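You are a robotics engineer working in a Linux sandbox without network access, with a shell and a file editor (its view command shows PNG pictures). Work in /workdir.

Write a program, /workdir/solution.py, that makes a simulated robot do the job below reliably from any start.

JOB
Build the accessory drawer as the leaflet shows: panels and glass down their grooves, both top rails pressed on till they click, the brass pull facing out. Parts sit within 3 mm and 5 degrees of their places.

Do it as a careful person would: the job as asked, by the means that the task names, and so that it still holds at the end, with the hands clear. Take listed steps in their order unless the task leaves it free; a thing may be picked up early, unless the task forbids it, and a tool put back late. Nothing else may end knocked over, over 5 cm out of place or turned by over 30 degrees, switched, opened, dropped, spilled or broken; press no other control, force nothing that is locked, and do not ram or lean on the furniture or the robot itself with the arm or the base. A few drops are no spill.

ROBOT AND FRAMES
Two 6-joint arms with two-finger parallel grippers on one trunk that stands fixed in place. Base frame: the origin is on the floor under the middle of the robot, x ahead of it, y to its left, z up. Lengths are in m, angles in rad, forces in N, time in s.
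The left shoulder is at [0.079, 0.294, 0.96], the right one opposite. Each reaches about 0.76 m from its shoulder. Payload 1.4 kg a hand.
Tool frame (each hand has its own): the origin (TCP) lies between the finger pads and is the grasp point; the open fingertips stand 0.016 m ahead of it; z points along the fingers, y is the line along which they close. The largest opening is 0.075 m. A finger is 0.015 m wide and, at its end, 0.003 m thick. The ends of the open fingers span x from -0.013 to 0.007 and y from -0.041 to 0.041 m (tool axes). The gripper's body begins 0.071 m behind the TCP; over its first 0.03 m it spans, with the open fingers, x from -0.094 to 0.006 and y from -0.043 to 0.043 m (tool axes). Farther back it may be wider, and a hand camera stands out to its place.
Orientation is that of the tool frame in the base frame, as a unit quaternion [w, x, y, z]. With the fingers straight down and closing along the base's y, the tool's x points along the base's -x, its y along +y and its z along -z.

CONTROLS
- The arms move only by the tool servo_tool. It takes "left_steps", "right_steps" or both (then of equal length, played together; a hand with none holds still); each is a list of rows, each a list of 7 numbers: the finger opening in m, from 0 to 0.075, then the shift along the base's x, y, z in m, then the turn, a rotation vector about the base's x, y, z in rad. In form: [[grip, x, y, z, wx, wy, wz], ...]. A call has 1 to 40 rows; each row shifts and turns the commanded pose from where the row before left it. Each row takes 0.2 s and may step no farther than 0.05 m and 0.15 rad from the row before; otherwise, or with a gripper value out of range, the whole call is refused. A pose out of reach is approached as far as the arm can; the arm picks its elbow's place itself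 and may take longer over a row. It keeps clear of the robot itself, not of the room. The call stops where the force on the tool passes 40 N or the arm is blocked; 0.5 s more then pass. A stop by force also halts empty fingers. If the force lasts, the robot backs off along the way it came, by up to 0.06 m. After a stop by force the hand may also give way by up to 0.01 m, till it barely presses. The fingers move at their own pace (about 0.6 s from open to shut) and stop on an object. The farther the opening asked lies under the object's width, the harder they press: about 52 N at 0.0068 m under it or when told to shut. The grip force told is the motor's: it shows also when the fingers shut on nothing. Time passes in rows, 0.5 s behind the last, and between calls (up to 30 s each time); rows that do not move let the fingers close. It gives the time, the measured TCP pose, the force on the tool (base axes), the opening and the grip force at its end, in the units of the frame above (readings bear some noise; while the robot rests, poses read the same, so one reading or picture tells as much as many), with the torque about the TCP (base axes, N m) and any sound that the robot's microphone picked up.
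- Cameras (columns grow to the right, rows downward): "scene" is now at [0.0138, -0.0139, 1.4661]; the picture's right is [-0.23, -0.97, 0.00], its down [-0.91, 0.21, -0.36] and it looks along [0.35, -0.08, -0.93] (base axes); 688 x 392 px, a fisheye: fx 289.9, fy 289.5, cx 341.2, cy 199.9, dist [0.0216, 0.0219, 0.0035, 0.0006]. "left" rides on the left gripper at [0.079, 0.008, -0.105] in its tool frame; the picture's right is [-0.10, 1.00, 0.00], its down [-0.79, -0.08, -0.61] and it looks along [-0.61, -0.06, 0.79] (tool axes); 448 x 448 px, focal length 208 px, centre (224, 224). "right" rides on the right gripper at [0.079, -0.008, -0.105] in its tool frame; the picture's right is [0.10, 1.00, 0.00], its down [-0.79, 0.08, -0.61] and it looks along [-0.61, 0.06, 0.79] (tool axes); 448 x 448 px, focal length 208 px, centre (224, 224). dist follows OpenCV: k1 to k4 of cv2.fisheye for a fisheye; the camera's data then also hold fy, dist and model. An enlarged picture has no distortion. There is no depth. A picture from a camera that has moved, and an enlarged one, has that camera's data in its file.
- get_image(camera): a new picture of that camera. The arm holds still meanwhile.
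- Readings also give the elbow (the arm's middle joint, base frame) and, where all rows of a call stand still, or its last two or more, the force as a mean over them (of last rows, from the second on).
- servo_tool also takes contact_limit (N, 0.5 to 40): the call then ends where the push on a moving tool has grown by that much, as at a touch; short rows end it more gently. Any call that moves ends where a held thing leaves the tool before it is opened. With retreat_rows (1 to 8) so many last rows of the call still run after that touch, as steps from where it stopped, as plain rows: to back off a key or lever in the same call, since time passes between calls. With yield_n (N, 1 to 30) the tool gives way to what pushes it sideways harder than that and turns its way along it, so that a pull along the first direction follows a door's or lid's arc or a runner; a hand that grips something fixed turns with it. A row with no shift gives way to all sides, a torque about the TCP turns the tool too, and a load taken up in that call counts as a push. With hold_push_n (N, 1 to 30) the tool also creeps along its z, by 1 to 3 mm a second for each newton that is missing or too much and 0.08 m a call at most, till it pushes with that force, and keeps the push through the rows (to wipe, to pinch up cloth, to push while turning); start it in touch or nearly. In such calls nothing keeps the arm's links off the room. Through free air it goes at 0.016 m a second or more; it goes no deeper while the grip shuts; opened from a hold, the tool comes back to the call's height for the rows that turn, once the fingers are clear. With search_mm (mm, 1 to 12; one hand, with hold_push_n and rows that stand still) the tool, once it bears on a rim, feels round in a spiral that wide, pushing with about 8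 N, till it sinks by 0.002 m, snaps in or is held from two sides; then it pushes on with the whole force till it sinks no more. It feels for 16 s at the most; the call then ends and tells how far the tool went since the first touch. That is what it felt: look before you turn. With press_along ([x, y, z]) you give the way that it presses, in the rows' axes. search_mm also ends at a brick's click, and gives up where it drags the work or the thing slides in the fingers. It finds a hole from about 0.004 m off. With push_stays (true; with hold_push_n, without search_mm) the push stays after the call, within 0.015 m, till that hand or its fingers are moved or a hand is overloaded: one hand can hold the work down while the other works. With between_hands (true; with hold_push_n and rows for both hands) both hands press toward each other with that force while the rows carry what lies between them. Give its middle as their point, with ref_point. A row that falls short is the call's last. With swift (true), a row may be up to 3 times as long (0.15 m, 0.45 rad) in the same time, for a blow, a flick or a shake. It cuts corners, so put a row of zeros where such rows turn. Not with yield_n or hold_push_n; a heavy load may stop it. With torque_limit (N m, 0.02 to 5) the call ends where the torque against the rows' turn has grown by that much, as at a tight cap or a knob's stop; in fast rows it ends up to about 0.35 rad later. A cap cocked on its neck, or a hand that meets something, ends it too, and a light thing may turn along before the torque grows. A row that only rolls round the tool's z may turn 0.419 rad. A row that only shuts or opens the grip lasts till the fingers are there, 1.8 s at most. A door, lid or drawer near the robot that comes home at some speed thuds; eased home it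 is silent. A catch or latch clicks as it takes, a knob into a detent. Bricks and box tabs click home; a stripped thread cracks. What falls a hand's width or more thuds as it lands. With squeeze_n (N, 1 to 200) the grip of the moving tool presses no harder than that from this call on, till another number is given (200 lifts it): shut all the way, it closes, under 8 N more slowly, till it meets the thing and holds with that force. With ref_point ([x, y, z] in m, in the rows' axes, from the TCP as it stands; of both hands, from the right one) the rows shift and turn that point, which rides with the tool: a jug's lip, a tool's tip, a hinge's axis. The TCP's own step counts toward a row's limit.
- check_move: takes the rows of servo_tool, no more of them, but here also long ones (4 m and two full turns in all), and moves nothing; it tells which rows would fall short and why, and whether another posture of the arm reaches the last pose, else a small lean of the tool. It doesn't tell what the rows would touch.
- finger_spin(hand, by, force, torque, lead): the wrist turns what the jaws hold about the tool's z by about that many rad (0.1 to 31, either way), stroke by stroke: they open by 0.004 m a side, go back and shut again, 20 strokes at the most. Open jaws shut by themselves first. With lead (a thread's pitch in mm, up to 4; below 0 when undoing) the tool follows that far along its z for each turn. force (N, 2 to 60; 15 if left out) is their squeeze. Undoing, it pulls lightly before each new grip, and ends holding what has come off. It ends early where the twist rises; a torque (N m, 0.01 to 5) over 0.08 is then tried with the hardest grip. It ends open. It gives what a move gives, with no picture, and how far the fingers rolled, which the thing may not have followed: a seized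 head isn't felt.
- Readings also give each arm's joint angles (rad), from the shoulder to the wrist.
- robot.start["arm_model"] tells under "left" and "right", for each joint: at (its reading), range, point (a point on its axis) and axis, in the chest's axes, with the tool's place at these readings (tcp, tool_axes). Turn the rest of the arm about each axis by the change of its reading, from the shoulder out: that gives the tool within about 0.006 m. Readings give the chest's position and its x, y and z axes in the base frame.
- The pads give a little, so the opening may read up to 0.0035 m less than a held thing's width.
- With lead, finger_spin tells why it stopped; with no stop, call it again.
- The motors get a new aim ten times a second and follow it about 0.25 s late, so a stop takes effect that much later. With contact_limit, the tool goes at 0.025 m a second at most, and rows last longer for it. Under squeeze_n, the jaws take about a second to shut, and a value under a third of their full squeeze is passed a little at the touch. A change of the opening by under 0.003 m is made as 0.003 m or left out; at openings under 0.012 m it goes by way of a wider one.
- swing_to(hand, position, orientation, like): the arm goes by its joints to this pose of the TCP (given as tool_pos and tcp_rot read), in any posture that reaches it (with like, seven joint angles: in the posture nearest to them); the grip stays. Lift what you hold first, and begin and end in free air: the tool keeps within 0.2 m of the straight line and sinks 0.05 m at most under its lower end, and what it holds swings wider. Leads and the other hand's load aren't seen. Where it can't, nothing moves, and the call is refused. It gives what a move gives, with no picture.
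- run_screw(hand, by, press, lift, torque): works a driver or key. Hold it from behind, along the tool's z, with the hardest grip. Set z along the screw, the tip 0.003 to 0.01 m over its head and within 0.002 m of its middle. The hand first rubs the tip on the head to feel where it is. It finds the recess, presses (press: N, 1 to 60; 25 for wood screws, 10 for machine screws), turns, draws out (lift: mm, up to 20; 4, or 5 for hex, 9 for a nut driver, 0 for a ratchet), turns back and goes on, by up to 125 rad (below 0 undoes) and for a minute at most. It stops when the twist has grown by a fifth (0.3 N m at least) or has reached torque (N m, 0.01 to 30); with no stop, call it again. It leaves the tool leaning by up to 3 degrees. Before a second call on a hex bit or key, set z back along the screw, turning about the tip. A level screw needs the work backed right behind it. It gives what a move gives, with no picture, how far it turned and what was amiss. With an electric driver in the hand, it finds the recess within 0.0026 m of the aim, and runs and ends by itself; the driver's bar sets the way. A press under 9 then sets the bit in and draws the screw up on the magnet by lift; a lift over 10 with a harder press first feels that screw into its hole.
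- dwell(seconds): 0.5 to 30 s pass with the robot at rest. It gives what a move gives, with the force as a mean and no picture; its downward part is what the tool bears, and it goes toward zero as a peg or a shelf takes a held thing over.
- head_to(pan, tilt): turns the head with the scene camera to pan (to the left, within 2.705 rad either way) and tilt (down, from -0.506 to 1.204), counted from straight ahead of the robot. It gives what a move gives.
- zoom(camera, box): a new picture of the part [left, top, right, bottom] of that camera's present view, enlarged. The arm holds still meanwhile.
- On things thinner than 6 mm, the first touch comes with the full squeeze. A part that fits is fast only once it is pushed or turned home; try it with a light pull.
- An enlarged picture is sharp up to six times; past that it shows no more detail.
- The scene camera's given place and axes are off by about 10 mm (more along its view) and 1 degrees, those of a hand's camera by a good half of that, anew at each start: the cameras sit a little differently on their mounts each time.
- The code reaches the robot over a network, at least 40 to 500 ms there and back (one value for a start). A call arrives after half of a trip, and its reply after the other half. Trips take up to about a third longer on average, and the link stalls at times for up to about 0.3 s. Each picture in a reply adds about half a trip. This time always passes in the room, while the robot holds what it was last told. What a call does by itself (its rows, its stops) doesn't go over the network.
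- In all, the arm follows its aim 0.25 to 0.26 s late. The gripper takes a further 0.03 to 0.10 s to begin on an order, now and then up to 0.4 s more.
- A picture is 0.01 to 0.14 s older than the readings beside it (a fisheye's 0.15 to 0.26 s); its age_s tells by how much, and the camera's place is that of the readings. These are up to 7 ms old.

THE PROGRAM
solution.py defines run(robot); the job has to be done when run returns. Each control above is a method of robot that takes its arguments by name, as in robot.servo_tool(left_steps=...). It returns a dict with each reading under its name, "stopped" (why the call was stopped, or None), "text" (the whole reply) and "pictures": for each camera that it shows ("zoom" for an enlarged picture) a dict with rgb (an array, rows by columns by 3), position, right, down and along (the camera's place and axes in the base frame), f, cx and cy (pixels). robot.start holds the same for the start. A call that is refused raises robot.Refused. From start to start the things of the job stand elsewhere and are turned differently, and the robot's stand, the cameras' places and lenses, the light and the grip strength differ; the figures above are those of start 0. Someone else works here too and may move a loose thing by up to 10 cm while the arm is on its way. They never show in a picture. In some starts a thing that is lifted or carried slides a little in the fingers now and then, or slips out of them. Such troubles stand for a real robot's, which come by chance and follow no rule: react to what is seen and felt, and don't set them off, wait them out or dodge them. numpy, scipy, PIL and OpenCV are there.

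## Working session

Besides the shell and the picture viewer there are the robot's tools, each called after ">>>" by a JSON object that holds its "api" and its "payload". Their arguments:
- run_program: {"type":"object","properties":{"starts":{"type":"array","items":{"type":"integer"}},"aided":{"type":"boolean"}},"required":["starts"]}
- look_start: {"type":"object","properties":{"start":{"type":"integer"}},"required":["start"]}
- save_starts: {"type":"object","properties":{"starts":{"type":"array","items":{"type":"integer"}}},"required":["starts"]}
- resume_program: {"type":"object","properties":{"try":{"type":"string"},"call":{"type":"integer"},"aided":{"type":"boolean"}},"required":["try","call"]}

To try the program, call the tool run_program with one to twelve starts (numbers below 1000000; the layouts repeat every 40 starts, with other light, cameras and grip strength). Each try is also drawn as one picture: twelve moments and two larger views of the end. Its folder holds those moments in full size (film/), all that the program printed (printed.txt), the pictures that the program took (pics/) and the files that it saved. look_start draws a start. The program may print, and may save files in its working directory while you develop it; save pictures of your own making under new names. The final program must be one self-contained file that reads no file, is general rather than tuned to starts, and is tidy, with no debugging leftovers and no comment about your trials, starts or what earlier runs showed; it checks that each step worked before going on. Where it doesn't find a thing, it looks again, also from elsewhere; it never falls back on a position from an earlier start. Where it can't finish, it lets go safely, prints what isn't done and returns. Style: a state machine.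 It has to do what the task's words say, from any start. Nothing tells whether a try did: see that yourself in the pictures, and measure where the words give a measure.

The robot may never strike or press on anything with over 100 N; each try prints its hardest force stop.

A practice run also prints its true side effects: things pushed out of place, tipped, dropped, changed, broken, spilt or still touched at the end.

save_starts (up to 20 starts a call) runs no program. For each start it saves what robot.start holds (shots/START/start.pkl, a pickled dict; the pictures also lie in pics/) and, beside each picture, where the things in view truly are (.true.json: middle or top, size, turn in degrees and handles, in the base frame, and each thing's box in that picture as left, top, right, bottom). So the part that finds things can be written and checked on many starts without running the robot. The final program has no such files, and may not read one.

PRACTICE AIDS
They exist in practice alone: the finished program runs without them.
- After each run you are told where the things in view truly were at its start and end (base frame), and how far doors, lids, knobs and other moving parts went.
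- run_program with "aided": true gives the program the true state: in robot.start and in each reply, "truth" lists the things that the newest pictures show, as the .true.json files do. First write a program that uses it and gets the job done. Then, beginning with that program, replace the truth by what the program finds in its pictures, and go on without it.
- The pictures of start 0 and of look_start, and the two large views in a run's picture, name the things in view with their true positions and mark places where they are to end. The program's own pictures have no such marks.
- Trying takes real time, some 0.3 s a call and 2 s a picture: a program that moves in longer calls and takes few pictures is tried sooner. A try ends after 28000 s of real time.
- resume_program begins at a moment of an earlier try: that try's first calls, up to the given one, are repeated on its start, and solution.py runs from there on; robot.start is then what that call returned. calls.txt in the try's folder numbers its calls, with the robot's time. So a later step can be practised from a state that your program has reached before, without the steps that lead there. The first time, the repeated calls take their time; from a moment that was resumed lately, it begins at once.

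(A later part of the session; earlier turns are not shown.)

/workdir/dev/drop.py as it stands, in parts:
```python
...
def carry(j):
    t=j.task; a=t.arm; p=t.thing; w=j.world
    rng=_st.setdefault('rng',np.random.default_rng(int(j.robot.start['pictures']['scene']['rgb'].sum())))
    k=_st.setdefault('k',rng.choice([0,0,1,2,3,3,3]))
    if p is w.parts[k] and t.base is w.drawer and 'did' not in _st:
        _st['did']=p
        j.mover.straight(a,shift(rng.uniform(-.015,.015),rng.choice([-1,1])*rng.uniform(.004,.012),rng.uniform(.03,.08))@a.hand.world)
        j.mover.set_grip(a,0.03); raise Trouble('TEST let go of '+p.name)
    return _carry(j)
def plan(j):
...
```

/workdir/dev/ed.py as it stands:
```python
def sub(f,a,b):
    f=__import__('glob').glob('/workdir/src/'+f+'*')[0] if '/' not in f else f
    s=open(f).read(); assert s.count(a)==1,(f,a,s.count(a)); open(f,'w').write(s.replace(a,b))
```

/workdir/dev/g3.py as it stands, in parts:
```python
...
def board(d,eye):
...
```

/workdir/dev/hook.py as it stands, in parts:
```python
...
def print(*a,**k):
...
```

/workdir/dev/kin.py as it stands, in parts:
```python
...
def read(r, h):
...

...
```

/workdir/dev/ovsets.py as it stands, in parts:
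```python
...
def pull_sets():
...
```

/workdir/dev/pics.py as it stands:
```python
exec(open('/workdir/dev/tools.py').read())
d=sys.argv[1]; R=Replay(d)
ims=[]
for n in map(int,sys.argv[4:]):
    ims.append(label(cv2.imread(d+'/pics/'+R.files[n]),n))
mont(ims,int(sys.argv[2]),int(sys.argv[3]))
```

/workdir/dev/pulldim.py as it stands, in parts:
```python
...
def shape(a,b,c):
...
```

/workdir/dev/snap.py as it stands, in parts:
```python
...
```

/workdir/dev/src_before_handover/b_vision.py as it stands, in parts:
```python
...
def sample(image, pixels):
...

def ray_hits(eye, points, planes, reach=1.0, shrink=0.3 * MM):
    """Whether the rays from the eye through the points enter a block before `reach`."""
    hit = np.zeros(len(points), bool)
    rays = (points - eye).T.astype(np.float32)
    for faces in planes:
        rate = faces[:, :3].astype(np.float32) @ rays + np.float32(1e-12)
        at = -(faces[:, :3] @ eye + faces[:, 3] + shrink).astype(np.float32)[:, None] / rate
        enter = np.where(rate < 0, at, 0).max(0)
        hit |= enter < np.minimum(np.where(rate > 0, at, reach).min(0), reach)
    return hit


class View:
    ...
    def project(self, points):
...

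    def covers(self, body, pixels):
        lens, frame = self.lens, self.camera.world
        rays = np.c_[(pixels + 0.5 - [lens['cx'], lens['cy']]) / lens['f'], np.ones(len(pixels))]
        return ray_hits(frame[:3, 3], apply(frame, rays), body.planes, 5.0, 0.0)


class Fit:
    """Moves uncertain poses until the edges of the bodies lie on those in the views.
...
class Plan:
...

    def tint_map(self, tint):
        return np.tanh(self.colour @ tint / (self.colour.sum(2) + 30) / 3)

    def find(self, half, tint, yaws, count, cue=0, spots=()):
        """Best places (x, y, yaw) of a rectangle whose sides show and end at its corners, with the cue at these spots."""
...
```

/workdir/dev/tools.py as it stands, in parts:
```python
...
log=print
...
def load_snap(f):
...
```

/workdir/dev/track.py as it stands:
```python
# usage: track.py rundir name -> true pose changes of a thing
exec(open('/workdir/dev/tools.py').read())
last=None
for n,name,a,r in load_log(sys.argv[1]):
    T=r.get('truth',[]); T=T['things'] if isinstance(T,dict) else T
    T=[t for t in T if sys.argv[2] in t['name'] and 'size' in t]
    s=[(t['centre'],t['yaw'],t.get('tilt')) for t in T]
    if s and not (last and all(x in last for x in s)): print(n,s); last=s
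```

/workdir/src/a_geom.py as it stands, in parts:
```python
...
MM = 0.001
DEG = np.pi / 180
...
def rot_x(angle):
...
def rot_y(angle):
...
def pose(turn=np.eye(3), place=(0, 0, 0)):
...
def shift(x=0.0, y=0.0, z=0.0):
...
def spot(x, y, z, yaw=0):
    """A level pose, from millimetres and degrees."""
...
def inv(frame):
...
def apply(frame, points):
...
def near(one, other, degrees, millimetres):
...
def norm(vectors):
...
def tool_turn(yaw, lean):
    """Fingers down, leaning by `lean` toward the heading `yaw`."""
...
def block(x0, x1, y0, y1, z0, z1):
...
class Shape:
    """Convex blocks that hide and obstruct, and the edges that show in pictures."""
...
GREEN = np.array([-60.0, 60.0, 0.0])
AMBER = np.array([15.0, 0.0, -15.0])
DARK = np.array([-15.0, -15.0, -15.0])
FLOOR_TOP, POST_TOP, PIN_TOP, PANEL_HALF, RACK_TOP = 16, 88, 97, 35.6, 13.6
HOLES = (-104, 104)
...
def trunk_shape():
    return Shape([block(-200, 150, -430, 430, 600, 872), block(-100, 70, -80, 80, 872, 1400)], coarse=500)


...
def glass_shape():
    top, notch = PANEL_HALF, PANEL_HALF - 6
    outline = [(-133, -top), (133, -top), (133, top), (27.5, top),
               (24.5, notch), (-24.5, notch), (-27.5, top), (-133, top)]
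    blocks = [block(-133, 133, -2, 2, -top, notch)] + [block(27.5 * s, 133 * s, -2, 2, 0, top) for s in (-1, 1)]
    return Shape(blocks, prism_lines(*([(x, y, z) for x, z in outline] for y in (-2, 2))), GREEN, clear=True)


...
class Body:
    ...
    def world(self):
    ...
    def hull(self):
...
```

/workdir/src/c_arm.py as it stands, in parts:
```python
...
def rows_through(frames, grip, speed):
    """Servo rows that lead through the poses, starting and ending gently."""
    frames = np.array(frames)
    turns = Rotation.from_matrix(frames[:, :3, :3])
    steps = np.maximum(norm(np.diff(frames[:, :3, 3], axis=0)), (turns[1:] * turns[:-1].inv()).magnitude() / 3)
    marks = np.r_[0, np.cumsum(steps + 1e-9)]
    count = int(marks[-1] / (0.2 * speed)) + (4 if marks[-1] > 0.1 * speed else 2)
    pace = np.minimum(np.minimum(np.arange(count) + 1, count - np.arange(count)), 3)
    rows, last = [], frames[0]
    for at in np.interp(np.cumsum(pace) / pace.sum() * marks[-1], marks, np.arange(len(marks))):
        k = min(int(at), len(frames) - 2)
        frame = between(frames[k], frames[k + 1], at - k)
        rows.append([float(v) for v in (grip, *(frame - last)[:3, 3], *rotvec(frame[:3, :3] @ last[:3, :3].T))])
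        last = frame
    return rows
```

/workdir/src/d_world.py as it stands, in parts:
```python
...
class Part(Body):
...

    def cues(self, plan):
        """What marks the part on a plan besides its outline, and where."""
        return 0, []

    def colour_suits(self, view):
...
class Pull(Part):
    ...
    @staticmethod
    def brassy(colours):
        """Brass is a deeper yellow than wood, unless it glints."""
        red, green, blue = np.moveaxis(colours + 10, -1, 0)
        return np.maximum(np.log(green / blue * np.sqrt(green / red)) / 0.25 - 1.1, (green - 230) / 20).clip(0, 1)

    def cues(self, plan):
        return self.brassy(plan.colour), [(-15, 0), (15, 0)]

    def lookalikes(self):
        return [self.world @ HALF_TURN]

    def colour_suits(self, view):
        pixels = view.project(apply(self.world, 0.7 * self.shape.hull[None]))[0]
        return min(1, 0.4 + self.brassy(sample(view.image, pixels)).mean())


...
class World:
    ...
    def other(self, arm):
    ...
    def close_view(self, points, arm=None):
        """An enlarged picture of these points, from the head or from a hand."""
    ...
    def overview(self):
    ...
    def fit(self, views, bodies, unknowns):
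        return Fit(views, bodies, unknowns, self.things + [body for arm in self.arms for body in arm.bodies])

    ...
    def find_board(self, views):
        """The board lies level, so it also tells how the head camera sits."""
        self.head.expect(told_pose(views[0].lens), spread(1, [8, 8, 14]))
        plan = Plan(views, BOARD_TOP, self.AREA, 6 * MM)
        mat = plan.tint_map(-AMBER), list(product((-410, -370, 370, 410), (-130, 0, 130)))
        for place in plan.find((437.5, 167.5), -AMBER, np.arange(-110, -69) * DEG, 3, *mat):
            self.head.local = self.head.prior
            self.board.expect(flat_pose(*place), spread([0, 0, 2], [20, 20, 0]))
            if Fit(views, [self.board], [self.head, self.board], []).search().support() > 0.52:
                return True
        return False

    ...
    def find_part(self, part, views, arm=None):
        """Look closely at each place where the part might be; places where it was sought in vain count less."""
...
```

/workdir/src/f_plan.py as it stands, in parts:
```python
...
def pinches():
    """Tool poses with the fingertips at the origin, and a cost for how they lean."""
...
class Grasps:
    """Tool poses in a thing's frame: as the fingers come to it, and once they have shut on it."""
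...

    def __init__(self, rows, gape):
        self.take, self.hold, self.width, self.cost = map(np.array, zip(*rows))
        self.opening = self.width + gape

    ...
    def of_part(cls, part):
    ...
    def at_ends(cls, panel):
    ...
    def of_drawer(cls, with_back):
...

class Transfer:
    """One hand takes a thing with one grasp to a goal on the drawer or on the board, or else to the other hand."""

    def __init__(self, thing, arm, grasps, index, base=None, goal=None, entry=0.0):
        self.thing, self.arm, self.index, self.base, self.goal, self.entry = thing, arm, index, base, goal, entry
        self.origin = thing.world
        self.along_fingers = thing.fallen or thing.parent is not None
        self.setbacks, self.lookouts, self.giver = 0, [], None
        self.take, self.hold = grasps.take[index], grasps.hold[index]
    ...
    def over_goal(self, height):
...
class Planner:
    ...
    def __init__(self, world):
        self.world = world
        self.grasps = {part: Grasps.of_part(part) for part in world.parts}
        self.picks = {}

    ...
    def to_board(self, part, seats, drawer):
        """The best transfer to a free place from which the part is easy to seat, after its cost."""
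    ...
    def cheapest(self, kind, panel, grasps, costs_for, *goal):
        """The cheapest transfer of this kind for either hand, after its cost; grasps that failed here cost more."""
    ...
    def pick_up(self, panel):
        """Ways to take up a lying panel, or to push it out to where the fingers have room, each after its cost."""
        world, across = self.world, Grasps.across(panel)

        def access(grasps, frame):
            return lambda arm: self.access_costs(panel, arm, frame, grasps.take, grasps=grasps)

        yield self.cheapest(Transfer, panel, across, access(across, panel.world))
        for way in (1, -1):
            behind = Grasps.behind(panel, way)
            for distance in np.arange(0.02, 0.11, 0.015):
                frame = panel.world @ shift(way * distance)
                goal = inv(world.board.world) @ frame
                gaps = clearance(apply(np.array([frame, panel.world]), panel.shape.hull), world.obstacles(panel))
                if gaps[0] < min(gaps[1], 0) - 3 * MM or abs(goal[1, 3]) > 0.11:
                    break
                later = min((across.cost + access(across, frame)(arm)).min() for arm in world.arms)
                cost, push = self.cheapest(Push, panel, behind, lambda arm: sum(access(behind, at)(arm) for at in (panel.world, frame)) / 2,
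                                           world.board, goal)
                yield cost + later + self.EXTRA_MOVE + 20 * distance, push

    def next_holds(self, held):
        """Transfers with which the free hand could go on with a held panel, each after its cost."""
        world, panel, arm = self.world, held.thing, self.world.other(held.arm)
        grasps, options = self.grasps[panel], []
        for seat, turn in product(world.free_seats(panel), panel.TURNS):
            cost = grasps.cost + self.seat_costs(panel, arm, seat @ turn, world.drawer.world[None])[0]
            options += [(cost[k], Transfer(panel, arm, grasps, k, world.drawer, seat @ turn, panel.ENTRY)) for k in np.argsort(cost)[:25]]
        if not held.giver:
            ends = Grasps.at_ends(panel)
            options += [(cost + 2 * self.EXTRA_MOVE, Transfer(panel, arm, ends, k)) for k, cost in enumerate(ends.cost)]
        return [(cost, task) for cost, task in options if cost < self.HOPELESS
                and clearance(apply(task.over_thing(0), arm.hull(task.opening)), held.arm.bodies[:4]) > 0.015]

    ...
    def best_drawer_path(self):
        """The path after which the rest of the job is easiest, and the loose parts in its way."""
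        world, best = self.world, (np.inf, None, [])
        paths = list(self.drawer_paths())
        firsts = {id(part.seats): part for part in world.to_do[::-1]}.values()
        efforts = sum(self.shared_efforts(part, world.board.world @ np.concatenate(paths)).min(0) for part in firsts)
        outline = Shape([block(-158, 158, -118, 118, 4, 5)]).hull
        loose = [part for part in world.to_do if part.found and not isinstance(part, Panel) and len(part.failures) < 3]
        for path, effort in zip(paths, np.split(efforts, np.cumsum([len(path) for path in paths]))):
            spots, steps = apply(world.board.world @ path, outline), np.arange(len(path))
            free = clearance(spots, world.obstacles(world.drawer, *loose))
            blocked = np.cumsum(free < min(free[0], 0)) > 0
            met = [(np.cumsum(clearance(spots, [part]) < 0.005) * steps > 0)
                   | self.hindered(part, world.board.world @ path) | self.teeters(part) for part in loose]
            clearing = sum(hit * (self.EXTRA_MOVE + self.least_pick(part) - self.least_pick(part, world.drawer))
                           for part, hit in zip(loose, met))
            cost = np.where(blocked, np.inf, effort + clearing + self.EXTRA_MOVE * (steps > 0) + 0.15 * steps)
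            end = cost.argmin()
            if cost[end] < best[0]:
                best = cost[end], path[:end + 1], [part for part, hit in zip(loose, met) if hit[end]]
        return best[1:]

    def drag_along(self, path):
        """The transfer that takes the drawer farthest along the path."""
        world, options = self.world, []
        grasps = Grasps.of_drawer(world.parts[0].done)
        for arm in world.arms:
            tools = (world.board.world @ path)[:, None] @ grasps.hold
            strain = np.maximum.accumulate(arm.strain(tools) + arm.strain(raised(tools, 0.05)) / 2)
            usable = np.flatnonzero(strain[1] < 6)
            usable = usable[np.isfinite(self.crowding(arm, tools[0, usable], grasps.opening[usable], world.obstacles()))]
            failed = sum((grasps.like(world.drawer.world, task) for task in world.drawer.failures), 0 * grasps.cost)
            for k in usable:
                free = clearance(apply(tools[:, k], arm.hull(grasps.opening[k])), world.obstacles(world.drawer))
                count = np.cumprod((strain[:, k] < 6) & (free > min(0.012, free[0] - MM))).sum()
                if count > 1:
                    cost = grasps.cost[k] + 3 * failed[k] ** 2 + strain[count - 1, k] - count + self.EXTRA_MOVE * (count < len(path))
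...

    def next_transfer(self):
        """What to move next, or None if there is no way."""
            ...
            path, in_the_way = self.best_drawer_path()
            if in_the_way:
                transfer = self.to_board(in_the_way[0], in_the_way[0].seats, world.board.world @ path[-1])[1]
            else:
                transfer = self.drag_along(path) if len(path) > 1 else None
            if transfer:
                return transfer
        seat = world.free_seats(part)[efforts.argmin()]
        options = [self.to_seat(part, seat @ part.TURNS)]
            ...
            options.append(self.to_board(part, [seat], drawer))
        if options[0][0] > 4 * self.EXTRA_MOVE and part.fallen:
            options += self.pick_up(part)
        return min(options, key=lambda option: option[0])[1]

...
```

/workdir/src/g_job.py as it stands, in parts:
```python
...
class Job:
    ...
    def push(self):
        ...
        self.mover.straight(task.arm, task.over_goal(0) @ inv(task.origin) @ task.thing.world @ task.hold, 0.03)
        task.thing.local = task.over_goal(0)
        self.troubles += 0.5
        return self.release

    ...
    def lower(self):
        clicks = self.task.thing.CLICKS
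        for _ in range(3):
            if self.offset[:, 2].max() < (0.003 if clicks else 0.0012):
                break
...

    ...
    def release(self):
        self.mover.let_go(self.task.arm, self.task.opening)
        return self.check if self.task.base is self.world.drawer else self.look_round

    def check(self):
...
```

```bash
cd /workdir && export OMP_NUM_THREADS=1 && sed -n 11,21p runs/024_start65/dbg.txt; sed -n 60,80p runs/024_start65/dbg.txt; grep -n "LOOK_ROUND" runs/024_start59/dbg.txt | head -4; sed -n 40,75p runs/024_start59/dbg.txt | cut -c1-150
```

```text
   19 best drawer floor 0.84 (572.2 -0.0 748.0 | y-82.2 p-0.0 r0.0)
   20 best back panel 0.99 (527.2 -275.0 783.6 | y-0.8 p-0.0 r-0.1)
   21 best first side panel 0.98 (563.3 220.4 783.5 | y-0.7 p-0.0 r0.0)
   22 best second side panel 0.98 (564.1 285.5 783.5 | y-0.7 p-0.0 r0.0)
   23 best glass pane 0.94 (527.8 -209.9 783.6 | y-0.8 p-0.0 r-0.3)
   24 best first top rail 0.99 (475.1 -373.2 759.4 | y145.5 p-3.6 r-5.5)
   25 best second top rail 0.98 (538.8 363.8 756.6 | y178.9 p0.8 r-1.0)
   26 best brass pull 0.63 (632.6 -132.2 757.9 | y-173.3 p-3.0 r16.8)
   26 best brass pull 0.69 (632.3 -132.3 757.6 | y-172.3 p-0.3 r16.8)
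   26 best brass pull 0.69 (632.3 -132.3 757.6 | y-172.3 p-0.3 r16.8)
26 10s PLAN
   52 best back panel 0.99 (527.2 -275.0 783.5 | y-0.8 p-0.0 r-0.1)
   53 best first side panel 0.98 (563.2 220.4 783.6 | y-0.7 p-0.0 r0.0)
   54 best second side panel 0.98 (564.1 285.5 783.5 | y-0.7 p-0.0 r0.0)
   55 best glass pane 0.94 (527.7 -209.9 783.7 | y-0.8 p-0.0 r-0.2)
   56 best first top rail 0.99 (473.0 -371.5 762.7 | y145.5 p-3.9 r-5.2)
   57 best second top rail 0.98 (536.3 361.9 760.3 | y179.2 p0.3 r-0.9)
   58 best brass pull 0.42 (620.2 -129.4 772.1 | y-172.4 p-0.3 r16.8)
   58 best brass pull 0.42 (620.2 -129.4 772.2 | y-172.4 p-0.3 r16.8)
   58 best brass pull 0.42 (620.2 -129.4 772.2 | y-172.4 p-0.3 r16.8)
   59 best brass pull 0.20 (633.2 -128.9 757.4 | y177.9 p0.2 r4.7)
   59 best brass pull 0.22 (633.2 -129.0 757.5 | y178.4 p0.3 r4.8)
   59 best brass pull 0.22 (633.3 -129.0 757.6 | y178.5 p0.3 r4.8)
   60 best brass pull 0.66 (506.6 421.5 759.1 | y2.8 p-1.5 r16.9)
   60 best brass pull 0.67 (506.7 421.5 759.1 | y3.0 p-1.5 r16.9)
   61 best brass pull 0.63 (622.8 -133.6 757.6 | y-173.3 p-2.9 r16.8)
   61 best brass pull 0.65 (623.8 -133.3 758.5 | y-172.3 p-0.2 r16.7)
   61 best brass pull 0.65 (623.8 -133.2 758.5 | y-172.3 p-0.2 r16.8)
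   62 best brass pull 0.62 (584.9 -139.0 757.4 | y-173.3 p-3.0 r16.7)
   62 best brass pull 0.62 (584.9 -139.0 757.4 | y-173.2 p-3.0 r16.8)
   62 best brass pull 0.62 (584.9 -139.0 757.4 | y-173.2 p-3.0 r16.8)
62 10s PLAN
10:16 10s LOOK_ROUND
46:78 116s LOOK_ROUND
69:102 155s LOOK_ROUND
92:126 194s LOOK_ROUND
   66 best drawer floor 0.67 (410.1 -128.7 748.0 | y-158.0 p0.0 r-0.0)
   69 best drawer floor 0.70 (410.3 -126.4 748.0 | y-146.8 p0.0 r-0.0)
   72 best drawer floor 0.68 (410.2 -126.3 748.0 | y-134.9 p0.0 r-0.0)
   75 best drawer floor 0.76 (409.8 -128.0 748.0 | y-128.6 p0.0 r-0.0)
75 110s RELEASE
   grip 0.0417
78 116s LOOK_ROUND
   82 best drawer floor 0.93 (410.2 -127.5 748.0 | y-128.3 p0.0 r-0.0)
   83 best back panel 0.98 (454.6 -410.6 783.9 | y-1.6 p-0.1 r-0.2)
   84 best first side panel 0.95 (498.7 84.6 783.6 | y-1.6 p0.0 r-0.1)
   85 best second side panel 0.97 (500.5 149.6 783.7 | y-1.6 p0.2 r-0.0)
   86 best glass pane 0.93 (456.6 -345.5 783.5 | y-1.7 p-0.0 r-0.3)
   87 best first top rail 0.98 (403.2 -486.7 761.3 | y155.9 p-3.5 r3.0)
   88 best second top rail 0.98 (539.1 289.1 754.5 | y32.5 p-0.1 r-1.2)
   89 best brass pull 0.84 (363.4 111.6 754.8 | y57.6 p1.2 r17.4)
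   89 best brass pull 0.84 (363.4 111.6 754.7 | y57.6 p1.2 r17.4)
89 121s PLAN
TASK drawer floor right to board take (139.0 -99.0 76.0 | y-0.0 p0.0 r180.0) goal (0.0 -50.0 0.0 | y-36.7 p0.0 r0.0) (2,)
89 121s APPROACH
   91 obs r[1.1 -5.0 0.2|0.5 12.4 -1.4] M 77 T 85 d[0.0 0.0 -0.6|-0.2 1.8 0.0]
91 140s DESCEND
   93 obs r[1.2 -5.2 -0.2|0.5 12.1 1.0] M 82 T 85 d[0.0 0.0 -0.1|-0.1 0.2 0.0]
   95 obs r[1.3 -5.3 -0.3|-0.1 11.5 2.0] M 94 T 92 d[0.0 0.0 -0.0|-0.0 0.2 0.0]
95 146s GRASP
   grip 0.0218
96 147s DRAG
   99 best drawer floor 0.94 (410.4 -128.2 748.0 | y-128.0 p0.0 r-0.0)
99 150s RELEASE
   grip 0.0417
102 155s LOOK_ROUND
   106 best drawer floor 0.92 (410.3 -128.3 748.0 | y-128.0 p0.0 r-0.0)
   107 best back panel 0.98 (454.6 -410.6 783.9 | y-1.6 p-0.1 r-0.2)
   108 best first side panel 0.95 (498.7 84.6 783.6 | y-1.6 p0.0 r-0.1)
   109 best second side panel 0.97 (500.4 149.5 783.9 | y-1.6 p0.2 r-0.0)
   110 best glass pane 0.93 (456.5 -345.4 783.7 | y-1.7 p-0.0 r-0.3)
   111 best first top rail 0.98 (403.3 -486.7 761.2 | y155.9 p-3.5 r3.0)
```

```bash
cd /workdir && export OMP_NUM_THREADS=1
python3 dev/track.py runs/024_start65 brass | head -3; grep -n "best brass\|TASK\|SEARCH" runs/024_start65/dbg.txt | tail -32 | cut -c1-120; cat dev/pullfind.py; python3 dev/pics.py runs/024_start65 2 640 17 18 19 26
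```

```text
0 [([0.498, 0.428, 0.756], 4.0, 16)]
446 [([0.495, 0.427, 0.78], 4.0, 16)]
450 [([0.383, 0.063, 0.88], -118.0, 0)]
74:   61 best brass pull 0.63 (622.8 -133.6 757.6 | y-173.3 p-2.9 r16.8)
75:   61 best brass pull 0.65 (623.8 -133.3 758.5 | y-172.3 p-0.2 r16.7)
76:   61 best brass pull 0.65 (623.8 -133.2 758.5 | y-172.3 p-0.2 r16.8)
77:   62 best brass pull 0.62 (584.9 -139.0 757.4 | y-173.3 p-3.0 r16.7)
78:   62 best brass pull 0.62 (584.9 -139.0 757.4 | y-173.2 p-3.0 r16.8)
79:   62 best brass pull 0.62 (584.9 -139.0 757.4 | y-173.2 p-3.0 r16.8)
81:TASK drawer floor left to board take (-139.0 -100.9 76.6 | y-90.0 p7.0 r-180.0) goal (0.0 -50.0 0.0 | y-27.5 p0.0 r0.
107:   104 best brass pull 0.72 (507.9 423.2 755.6 | y4.0 p0.3 r16.2)
108:   104 best brass pull 0.71 (507.9 423.2 755.5 | y4.0 p0.5 r15.9)
110:TASK back panel right to drawer floor take (-24.2 0.0 22.5 | y180.0 p35.0 r180.0) goal (0.0 99.0 51.6 | y180.0 p0.0 
150:   156 best brass pull 0.68 (507.5 423.0 756.0 | y4.2 p0.7 r16.0)
151:   156 best brass pull 0.68 (507.5 423.0 755.9 | y4.2 p0.7 r16.0)
153:TASK first side panel left to drawer floor take (-7.5 0.0 22.9 | y180.0 p28.0 r180.0) goal (139.0 0.0 51.6 | y90.0 p
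196:   215 best brass pull 0.68 (507.4 422.8 756.2 | y4.2 p0.7 r16.1)
197:   215 best brass pull 0.68 (507.4 422.9 756.1 | y4.2 p0.7 r16.1)
199:TASK second side panel left to drawer floor take (-5.7 0.0 23.1 | y180.0 p21.0 r180.0) goal (-139.0 0.0 51.6 | y90.0
237:   265 best brass pull 0.74 (507.3 422.9 756.3 | y3.8 p0.7 r16.5)
238:   265 best brass pull 0.73 (507.3 422.9 756.3 | y3.8 p0.7 r16.5)
240:TASK glass pane right to drawer floor take (-3.9 0.0 23.0 | y180.0 p14.0 r180.0) goal (0.0 -99.0 51.6 | y180.0 p0.0 
281:   322 best brass pull 0.75 (507.4 423.1 756.4 | y3.8 p0.7 r16.8)
282:   322 best brass pull 0.74 (507.4 423.1 756.4 | y3.8 p0.7 r16.8)
284:TASK first top rail right to drawer floor take (0.0 -0.0 11.8 | y-0.0 p0.0 r180.0) goal (139.0 0.0 94.0 | y-90.0 p0.
325:   373 best brass pull 0.72 (507.4 423.1 756.3 | y3.7 p0.7 r16.8)
326:   373 best brass pull 0.72 (507.4 423.1 756.3 | y3.7 p0.7 r16.8)
328:TASK second top rail left to drawer floor take (18.9 -0.0 12.8 | y-0.0 p14.0 r180.0) goal (-139.0 0.0 94.0 | y-90.0 
375:   435 best brass pull 0.76 (507.4 423.0 756.4 | y3.8 p0.7 r16.7)
376:   435 best brass pull 0.76 (507.4 423.0 756.4 | y3.9 p0.7 r16.7)
378:TASK brass pull left to drawer floor take (-1.9 0.0 15.6 | y180.0 p7.0 r180.0) goal (0.0 -105.9 75.8 | y0.0 p0.0 r0.
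381:   438 best brass pull 0.84 (508.4 423.5 752.6 | y3.8 p0.2 r17.7)
382:   438 best brass pull 0.83 (508.5 423.5 752.4 | y3.8 p0.2 r17.7)
398:   464 best brass pull 0.85 (389.4 56.4 879.5 | y-118.6 p0.3 r-0.4)
417:   504 best brass pull 0.80 (385.3 56.7 824.4 | y-119.2 p-0.0 r1.0)
exec(open('/workdir/dev/tools.py').read()); exec(open('/workdir/dev/ovsets.py').read())
k=int(sys.argv[1]); o=[]
for q,(name,w,views,true,tilt) in enumerate(pull_sets()):
    if q%2!=k: continue
    part=w.parts[-1]; S=[]; rp=w.resting_pose
    w.resting_pose=lambda *a: (S.append(rp(*a)),S[-1])[1]
    f=w.find_part(part,views); d=norm((part.world-true)[:2,3])/MM; a=np.arccos(np.cos(yaw_of(part.world)-yaw_of(true)))/DEG
    t=np.arccos(part.world[2,2])/DEG
    if not f or d>6 or a>6 or abs(t-tilt)>8 or max(S)<0.62: o.append('%s %s %dmm %ddeg tilt %d/%d'%(name,np.round(S,2),d,a,t,tilt))
print('\n'.join(o))
```

View /tmp/a.png

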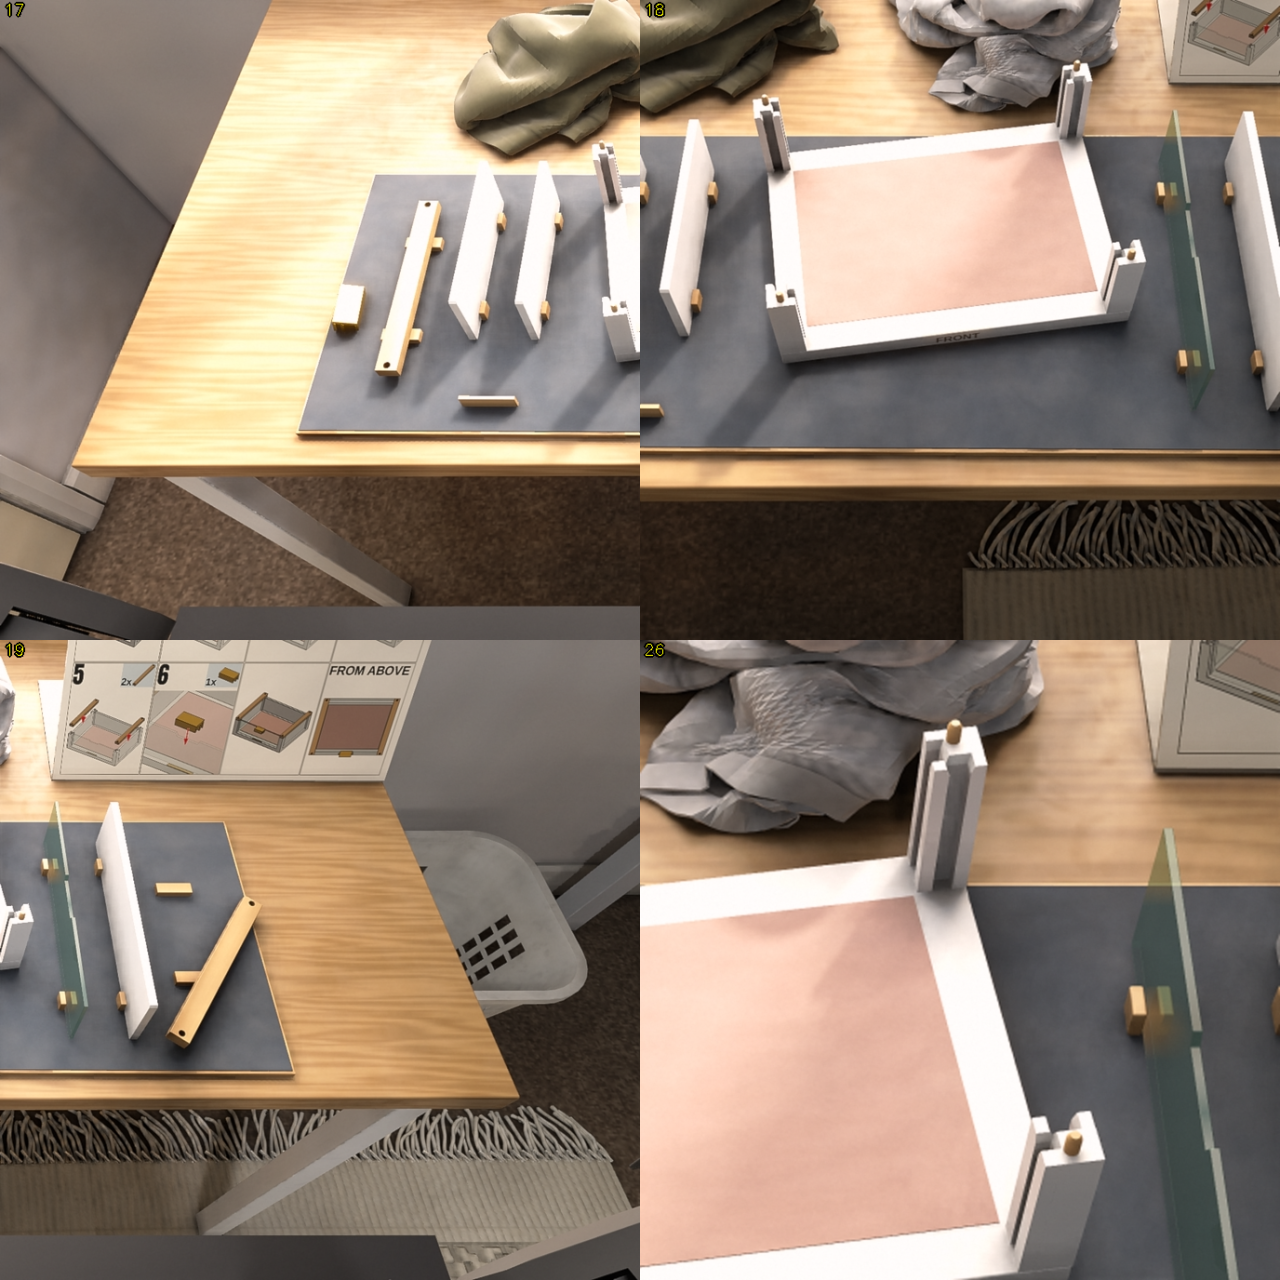

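```bash
cd /workdir && export OMP_NUM_THREADS=1 && cp -r src dev/src_026 && python3 dev/snap.py runs/024_start65 16 && python3 dev/snap.py runs/026_start30 253 && python3 dev/snap.py runs/026_start60 279 && cat dev/ovsets.py && cat > /tmp/t.py <<'EOF'
exec(open('/workdir/dev/tools.py').read()); exec(open('/workdir/dev/ovsets.py').read())
def stats(part,view):
    o=[]
    for k in (0.7,1.0):
        c=sample(view.image,view.project(apply(part.world,k*part.shape.hull[None]))[0]); r,g,b=np.moveaxis(c+10,-1,0)
        y=(np.log(g/b*np.sqrt(g/r))/0.25-1.1).clip(0,1); gl=((g-230)/20).clip(0,1); o+=[y.mean(),gl.mean()]
    return np.round(o,2)
w=load_snap('/workdir/dev/snaps/024_start65_16.pkl'); v=w.overview(); p=w.parts[-1]
for T in (spot(632.3,-132.3,757.6,-172.3)@pose(rot_x(16.8*DEG)), spot(507.4,423.1,756.4,3.8)@pose(rot_x(16.8*DEG))):
    p.local=T; print(stats(p,w.close_view(p.box)))
for q,(name,w,views,true,tilt) in enumerate(pull_sets()):
    part=w.parts[-1]
    if w.find_part(part,views):
        s=stats(part,w.close_view(part.box))
        if s[0]<0.4 or s[2]<0.25: print(name,s,round(norm((part.world-true)[:2,3])/MM))
EOF
timeout 400 python3 /tmp/t.py
```

```text
runs/024_start65 end  16
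carry: TEST let go of glass pane
runs/026_start30 end  254
carry: TEST let go of glass pane
plan: no hand can bring the glass pane to its place
runs/026_start60 end  280
# all overview triples of all runs, with truth
def overviews(d):
    R=Replay(d); L=R.log; out=[]; T={}
    for i,e in enumerate(L):
        t=e[3].get('truth',[]); t=t['things'] if isinstance(t,dict) else t
        G={}
        for x in t:
            if 'size' in x: G.setdefault(x['name'],[]).append(x)
        T.update(G)
        if e[1]=='zoom' and list(e[2].get('box',[]))[:2]==[390,100]: out.append((i,dict(T)))
    return R,out
def triple(R,i): return [R.get(k)['pictures']['zoom'] for k in (i-2,i-1,i)]
RUNS=[d for d in sorted(glob.glob('/workdir/runs/*')) if os.path.exists(d+'/log.pkl')]
def fake(w,views):
    w.overview=lambda: views
    w.close_view=lambda pts,arm=None: min(views,key=lambda v:abs(v.project(pts)[0][:,0]-v.size[0]/2).max())
def pull_sets():
    for d,i,head,st,true,tilt in pickle.load(open('/workdir/dev/pullsets.pkl','rb')):
        R=Replay(d); w=World(R); w.arms=[]; w.head.local=head
        for b,(f,found) in zip([w.board,w.drawer]+w.parts[:-1],st): b.local=f; b.found=found
        views=[View(q,w.head) for q in triple(R,i)]; fake(w,views)
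        yield d.split('start')[1]+'/%d'%i,w,views,true,tilt
def fake(w,views):
    w.overview=lambda: views
    def cv(pts,arm=None):
        v=min(views,key=lambda v:abs(v.project(pts)[0][:,0]-v.size[0]/2).max()); c=v.project(pts)[0].mean(0); k=2.2
        M=np.array([[k,0,344-k*c[0]],[0,k,344-k*c[1]]]); L=dict(v.lens)
        L['rgb']=cv2.warpAffine(np.ascontiguousarray(L['rgb']),M,(688,688),flags=cv2.INTER_CUBIC,borderMode=cv2.BORDER_REFLECT)
        L['cx']=(L['cx']-.5)*k+M[0,2]+.5; L['cy']=(L['cy']-.5)*k+M[1,2]+.5; L['f']*=k; L.pop('fy',None)
        return View(L,v.camera)
    w.close_view=cv
[0.   0.99 0.   0.58]
[0.04 0.89 0.13 0.53]
26/362 [0.19 0.69 0.31 0.32] 5
26/375 [0.19 0.7  0.34 0.32] 5
25/8 [0.03 0.92 0.21 0.47] 5
21/8 [0.36 0.58 0.32 0.29] 5
20/8 [0.02 0.94 0.1  0.42] 5
19/30 [0.2  0.68 0.33 0.31] 1
19/90 [0.38 0.58 0.32 0.28] 1
15/8 [0.2  0.75 0.39 0.33] 1
44/7 [0.15 0.79 0.13 0.3 ] 6
```

```bash
cd /workdir && export OMP_NUM_THREADS=1 && python3 - <<'EOF'
exec(open('dev/ed.py').read())
# colours
sub('b_','''def ray_hits(eye,''','''def tinge(colours, tint):
    return np.tanh(colours @ tint / (colours.sum(-1) + 30) / 3)


def ray_hits(eye,''')
sub('b_','''    def tint_map(self, tint):
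        return np.tanh(self.colour @ tint / (self.colour.sum(2) + 30) / 3)

''','')
sub('b_','''    def covers(self, body, pixels):''','''    def colours(self, body, scale):
        """What the picture shows along the body's ribs, if these are drawn in toward its middle."""
        return sample(self.image, self.project(apply(body.world, scale * body.shape.hull[None]))[0])

    def covers(self, body, pixels):''')
sub('d_','plan.tint_map(-AMBER)','tinge(plan.colour, -AMBER)')
sub('d_','''    def cues(self, plan):
        cue = plan.tint_map(GREEN) if self.shape.clear else (plan.colour.min(2) / 60 - 1.8).clip(0, 1)
        return cue, list(product(self.shape.half[0] / MM * np.array([-0.85, -0.3, 0.3, 0.85]), (-20, 20)))
''','''    def likeness(self, colours):
        return (tinge(colours, GREEN) if self.shape.clear else colours.min(-1) / 60 - 1.8).clip(0, 1)

    def cues(self, plan):
        alongs = self.shape.half[0] / MM * np.array([-0.85, -0.3, 0.3, 0.85])
        return self.likeness(plan.colour), list(product(alongs, (-20, 20)))

    def colour_suits(self, view):
        return 1 if self.world[2, 2] > self.UPRIGHT else min(1, 0.4 + self.likeness(view.colours(self, 0.7)).mean())
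''')
sub('d_','''    def brassy(colours):
        """Brass is a deeper yellow than wood, unless it glints."""
        red, green, blue = np.moveaxis(colours + 10, -1, 0)
        return np.maximum(np.log(green / blue * np.sqrt(green / red)) / 0.25 - 1.1, (green - 230) / 20).clip(0, 1)

    def cues(self, plan):
        return self.brassy(plan.colour), [(-15, 0), (15, 0)]
''','''    def brassy(colours):
        """Brass is a deeper yellow than wood."""
        red, green, blue = np.moveaxis(colours + 10, -1, 0)
        return (np.log(green / blue * np.sqrt(green / red)) / 0.25 - 1.1).clip(0, 1)

    def likeness(self, colours):
        """The pull's top may glint white."""
        return np.maximum(self.brassy(colours), (colours[..., 1] / 20 - 11).clip(0, 1))

    def cues(self, plan):
        return self.likeness(plan.colour), [(-15, 0), (15, 0)]
''')
sub('d_','''        pixels = view.project(apply(self.world, 0.7 * self.shape.hull[None]))[0]
        return min(1, 0.4 + self.brassy(sample(view.image, pixels)).mean())
''','''        middle, rim = view.colours(self, 0.7), view.colours(self, 1)
        return 0.4 + min(0.6, self.likeness(middle).mean(), 8 * self.brassy(rim).mean())
''')
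# apron
sub('a_','''    return Shape([block(-200, 150, -430, 430, 600, 872), block(-100, 70, -80, 80, 872, 1400)], coarse=500)''',
'''    return Shape([block(-200, 150, -430, 430, 600, 872), block(-100, 70, -80, 80, 872, 1130)], coarse=500)''')
sub('d_','''        return Fit(views, bodies, unknowns, self.things + [body for arm in self.arms for body in arm.bodies])''',
'''        return Fit(views, bodies, unknowns, sum((arm.bodies for arm in self.arms), self.things + [self.trunk]))''')
# lower
sub('g_','''        for _ in range(3):
            if self.offset[:, 2].max() < (0.003 if clicks else 0.0012):''','''        for enough in (0.0012, 0.0012, 0.0018):
            if self.offset[:, 2].max() < (0.003 if clicks else enough):''')
sub('g_','''        task.thing.local = task.over_goal(0)
        self.troubles += 0.5
''','''        task.thing.local = task.over_goal(0)
''')
sub('g_','''        return self.check if self.task.base is self.world.drawer else self.look_round
''','''        if self.task.base is self.world.drawer:
            return self.check
        self.troubles += 0.5
        return self.look_round
''')
# grasps
s=open('src/f_plan.py').read()
a=s.index('    def __init__(self, rows, gape):'); b=s.index('class Transfer:')
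s=s[:a]+'''    def __init__(self, *rows):
        self.take, self.hold, self.width, gape, self.cost = map(np.array, zip(*rows))
        self.opening = self.width + gape

    def like(self, frame, task):
        """Which grasps, on a thing in this pose, turn the hand much as in that transfer."""
        return ((frame @ self.take) * (task.origin @ task.take))[:, :3, :3].sum((1, 2)) > 1 + 2 * np.cos(18 * DEG)

    @classmethod
    def from_above(cls, part):
        span, (length, width, height) = cls.SPAN[type(part)], 2 * part.shape.half
        gape = 0.024 if isinstance(part, Panel) else 0.015
        for tool, cost in pinches():
            for along, (tips, roll, skew, extra) in product(range(-span, span + 1, 15), cls.STYLES[type(part)]):
                yield (spot(along, 0, tips, skew) @ pose(rot_x(roll * DEG)) @ tool, spot(along, 0, tips) @ tool,
                       width, gape, cost + extra + (along / min(35, 0.7 * span)) ** 2)
            for along in (0, 30, -30) * isinstance(part, Rail):
                on_its_side = pose(rot_x(-90 * DEG)) @ spot(along, 0, 0) @ tool
                yield on_its_side, on_its_side, height, gape, cost + 8 + abs(along) / 30
        for roll, heading in product(range(0, 360, 6), (90, -90) * isinstance(part, Pull)):
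            endwise = pose(rot_x(roll * DEG) @ tool_turn(heading * DEG, 0)) @ spot(0, 0, -12)
            yield endwise, endwise, length, gape, 8

    @staticmethod
    def across(panel):
        """From a face, with the fingers on the two long edges, or one of them in the glass's notch."""
        length, thickness, height = panel.shape.half / MM
        alongs = [0] + [way * along for along in np.arange(35, length - 9, 12) for way in (1, -1)]
        depths = [(6, 0), (2.5, 1), (-0.3, 3), (-1.6, 5)]
        for (tool, cost), face, along, (under, extra) in product(pinches(), (90, -90), alongs, depths):
            cut = NOTCH * (panel.shape.clear and not along)
            hold = spot(0, 0, -cut / 2) @ pose(rot_x(face * DEG)) @ spot(along, 0, -thickness - under) @ tool
            yield hold, hold, (2 * height - cut) * MM, 0.012, cost + extra + (along / 60) ** 2

    @staticmethod
    def behind(panel, way):
        """With the fingers at one end, to push the panel along its length."""
        length, thickness, _ = panel.shape.half / MM
        for (tool, cost), face, tips in product(pinches(), (90, -90), (-4, 0.5)):
            take, hold = (pose(rot_x(face * DEG)) @ spot(-way * (length + gap), 0, tips - thickness) @ tool for gap in (24, 8))
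            yield take, hold, 0.03, 0, cost

    @staticmethod
    def at_rim(panel, sides, alongs=(0,)):
        """By the faces, from the edges that lie so many degrees round from the top one."""
        for (tool, cost), side, along in product(pinches(), sides, alongs):
            hold = pose(rot_y(side * DEG)) @ shift(along, 0, panel.shape.half[0 if side % 180 else 2] - panel.DEPTH) @ tool
            yield hold, hold, 2 * panel.shape.half[1], 0.028, cost + (along / 0.06) ** 2

    @staticmethod
    def on_drawer(with_back):
        places = [(spot(x, y, 60, yaw), 0.022) for x in (-139, 139) for y in (-99, 99) for yaw in (0, 90)]
        places += [(spot(x, 99, 60), 0.008) for x in (-70, 0, 70)] * with_back
        for (place, width), (tool, cost) in product(places, pinches()):
            yield place @ tool, place @ tool, width, 0.02, cost


'''+s[b:]
open('src/f_plan.py','w').write(s)
sub('a_','FLOOR_TOP, POST_TOP, PIN_TOP, PANEL_HALF, RACK_TOP = 16, 88, 97, 35.6, 13.6','FLOOR_TOP, POST_TOP, PIN_TOP, PANEL_HALF, NOTCH, RACK_TOP = 16, 88, 97, 35.6, 6, 13.6')
sub('a_','PANEL_HALF, PANEL_HALF - 6','PANEL_HALF, PANEL_HALF - NOTCH')
sub('f_','{part: Grasps.of_part(part) for part in world.parts}\n        self.picks = {}','{part: Grasps(*Grasps.from_above(part)) for part in world.parts}\n        self.picks = {}\n        self.drags = 0')
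sub('f_','''        world, across = self.world, Grasps.across(panel)
''','''        world, alongs = self.world, np.linspace(-1, 1, 7) * (panel.shape.half[0] - 0.015)
        anyhow = Grasps(*Grasps.across(panel), *Grasps.at_rim(panel, (90, -90)), *Grasps.at_rim(panel, (0, 180), alongs))
''')
sub('f_','yield self.cheapest(Transfer, panel, across, access(across, panel.world))','yield self.cheapest(Transfer, panel, anyhow, access(anyhow, panel.world))')
sub('f_','behind = Grasps.behind(panel, way)','behind = Grasps(*Grasps.behind(panel, way))')
sub('f_','abs(goal[1, 3]) > 0.11','not -0.08 < goal[1, 3] < 0.11')
sub('f_','later = min((across.cost + access(across, frame)(arm)).min() for arm in world.arms)','later = min((anyhow.cost + access(anyhow, frame)(arm)).min() for arm in world.arms)')
sub('f_','ends = Grasps.at_ends(panel)','ends = Grasps(*Grasps.at_rim(panel, (90, -90)))')
sub('f_','grasps = Grasps.of_drawer(world.parts[0].done)','grasps = Grasps(*Grasps.on_drawer(world.parts[0].done))')
sub('f_','''            cost = np.where(blocked, np.inf, effort + clearing + self.EXTRA_MOVE * (steps > 0) + 0.15 * steps)
''','''            slight = np.array([near(path[0], frame, 5, 10) for frame in path])
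            moving = (steps > 0) * (self.EXTRA_MOVE * 2 ** max(self.drags - 3, 0) + self.HOPELESS * slight) + 0.15 * steps
            cost = np.where(blocked, np.inf, effort + clearing + moving)
''')
sub('f_','''            if in_the_way:
                transfer = self.to_board(in_the_way[0], in_the_way[0].seats, world.board.world @ path[-1])[1]
            else:
                transfer = self.drag_along(path) if len(path) > 1 else None
            if transfer:
                return transfer
''','''            for other in in_the_way:
                transfer = self.to_board(other, other.seats, world.board.world @ path[-1])[1]
                if transfer:
                    return transfer
            transfer = len(path) > 1 and self.drag_along(path)
            if transfer:
                self.drags += 1
                return transfer
''')
sub('f_','''        if options[0][0] > 4 * self.EXTRA_MOVE and part.fallen:
            options += self.pick_up(part)
''','''        if options[0][0] > (4 * self.EXTRA_MOVE if part.fallen else self.HOPELESS) and isinstance(part, Panel):
            options += self.pick_up(part)
''')
EOF
timeout 560 python3 dev/recov.py 65_ 026 024_start35 024_start60 start17 start30 2>&1 | tail -80
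```

```text
== 024_start35_73.pkl back panel fallen True (314.2 -25.2 17.6 | y89.9 p0.1 r95.7)
  Transfer back panel right take (-0.0 6.0 0.0 | y-180.0 p0.0 r-90.0) base None  12.1s
    handovers 30 0.3s
    give (519.7 -4.8 943.6 | y160.0 p-20.0 r130.0) panel (520.0 0.0 940.0 | y-20.0 p20.0 r140.0) taker left (414.9 38.2 980.7 | y-132.2 p46.0 r-119.5) base None
    handovers 30 0.2s
    give (464.1 96.8 980.7 | y-138.8 p-28.0 r-112.8) panel (520.0 0.0 940.0 | y-60.0 p20.0 r60.0) taker right (523.4 -45.0 937.2 | y-23.5 p33.3 r-103.1) base drawer
== 024_start60_146.pkl first side panel fallen True (-244.7 23.0 22.9 | y90.0 p-0.4 r-71.4)
  Push first side panel left take (109.5 -8.9 0.0 | y152.0 p0.0 r90.0) base Body  5.6s
    pushed by [0.00 -0.00 0.00 deg -65.0 -0.0 -0.0 mm]
  Transfer first side panel left take (-48.9 -10.1 0.0 | y173.0 p0.0 r90.0) base None  4.9s
    handovers 30 0.4s
    give (374.2 -36.4 960.0 | y53.1 p-17.5 r112.2) panel (360.0 -80.0 940.0 | y-120.0 p20.0 r-20.0) taker right (353.4 -107.2 953.3 | y-129.1 p39.5 r155.4) base drawer
== 024_start65_16.pkl back panel fallen False (280.3 0.8 35.6 | y89.9 p-0.0 r-0.1)
  Transfer drawer floor left take (-139.0 -100.9 76.6 | y-90.0 p7.0 r-180.0) base Body  9.0s
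  Transfer back panel right take (-24.2 0.0 22.5 | y180.0 p35.0 r180.0) base Drawer  8.7s
== 025_start17_199.pkl glass pane fallen True (258.6 -11.1 14.9 | y-90.0 p0.2 r-90.1)
  Transfer glass pane right take (0.0 -8.0 -3.0 | y0.0 p0.0 r-90.0) base None  4.7s
    handovers 30 0.6s
    give (365.7 -5.8 1012.7 | y80.0 p-60.0 r-150.0) panel (360.0 0.0 1010.0 | y80.0 p-60.0 r-60.0) taker left (342.5 13.1 1049.6 | y42.9 p-34.5 r148.3) base drawer
== 025_start30_195.pkl glass pane fallen True (257.1 -13.1 22.0 | y-91.2 p-1.5 r-60.3)
  Transfer glass pane right take (5.7 -0.0 23.1 | y-0.0 p21.0 r180.0) base Drawer  0.4s
== 026_start30_253.pkl glass pane fallen True (253.6 -91.0 19.4 | y89.2 p-0.9 r59.4)
  Transfer glass pane right take (26.1 0.0 23.0 | y180.0 p14.0 r180.0) base Drawer  0.5s
== 026_start60_279.pkl glass pane fallen True (178.9 -9.0 30.0 | y87.2 p-0.3 r-35.0)
  Transfer glass pane right take (76.7 0.0 22.2 | y180.0 p7.0 r180.0) base None  5.0s
    handovers 30 0.5s
    give (461.3 -155.3 924.2 | y113.7 p-16.4 r122.0) panel (440.0 -80.0 940.0 | y-60.0 p20.0 r60.0) taker left (384.1 16.8 980.7 | y41.2 p28.0 r112.8) base None
    handovers 30 0.4s
    give (354.3 -8.1 980.7 | y61.2 p28.0 r112.8) panel (440.0 -80.0 940.0 | y-40.0 p20.0 r60.0) taker right (430.6 -97.0 950.3 | y140.0 p-20.0 r120.0) base drawer
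```

```bash
cd /workdir && export OMP_NUM_THREADS=1 && python3 - <<'EOF'
exec(open('dev/ed.py').read())
sub('c_','''    """Servo rows that lead through the poses, starting and ending gently."""
    frames = np.array(frames)
    turns = Rotation.from_matrix(frames[:, :3, :3])
    steps = np.maximum(norm(np.diff(frames[:, :3, 3], axis=0)), (turns[1:] * turns[:-1].inv()).magnitude() / 3)
''','''    """Servo rows that lead through the poses, starting, sinking and ending gently."""
    frames = np.array(frames)
    turns, shifts = Rotation.from_matrix(frames[:, :3, :3]), np.diff(frames[:, :3, 3], axis=0)
    steps = np.max([norm(shifts), (turns[1:] * turns[:-1].inv()).magnitude() / 3, -shifts[:, 2] * speed / 0.08], 0)
''')
sub('dev/drop.py','[0,0,1,2,3,3,3]','[1,1,1,1,3,3,3]')
EOF
dev/mk dev/drop.py
```

```text
(no output)
```

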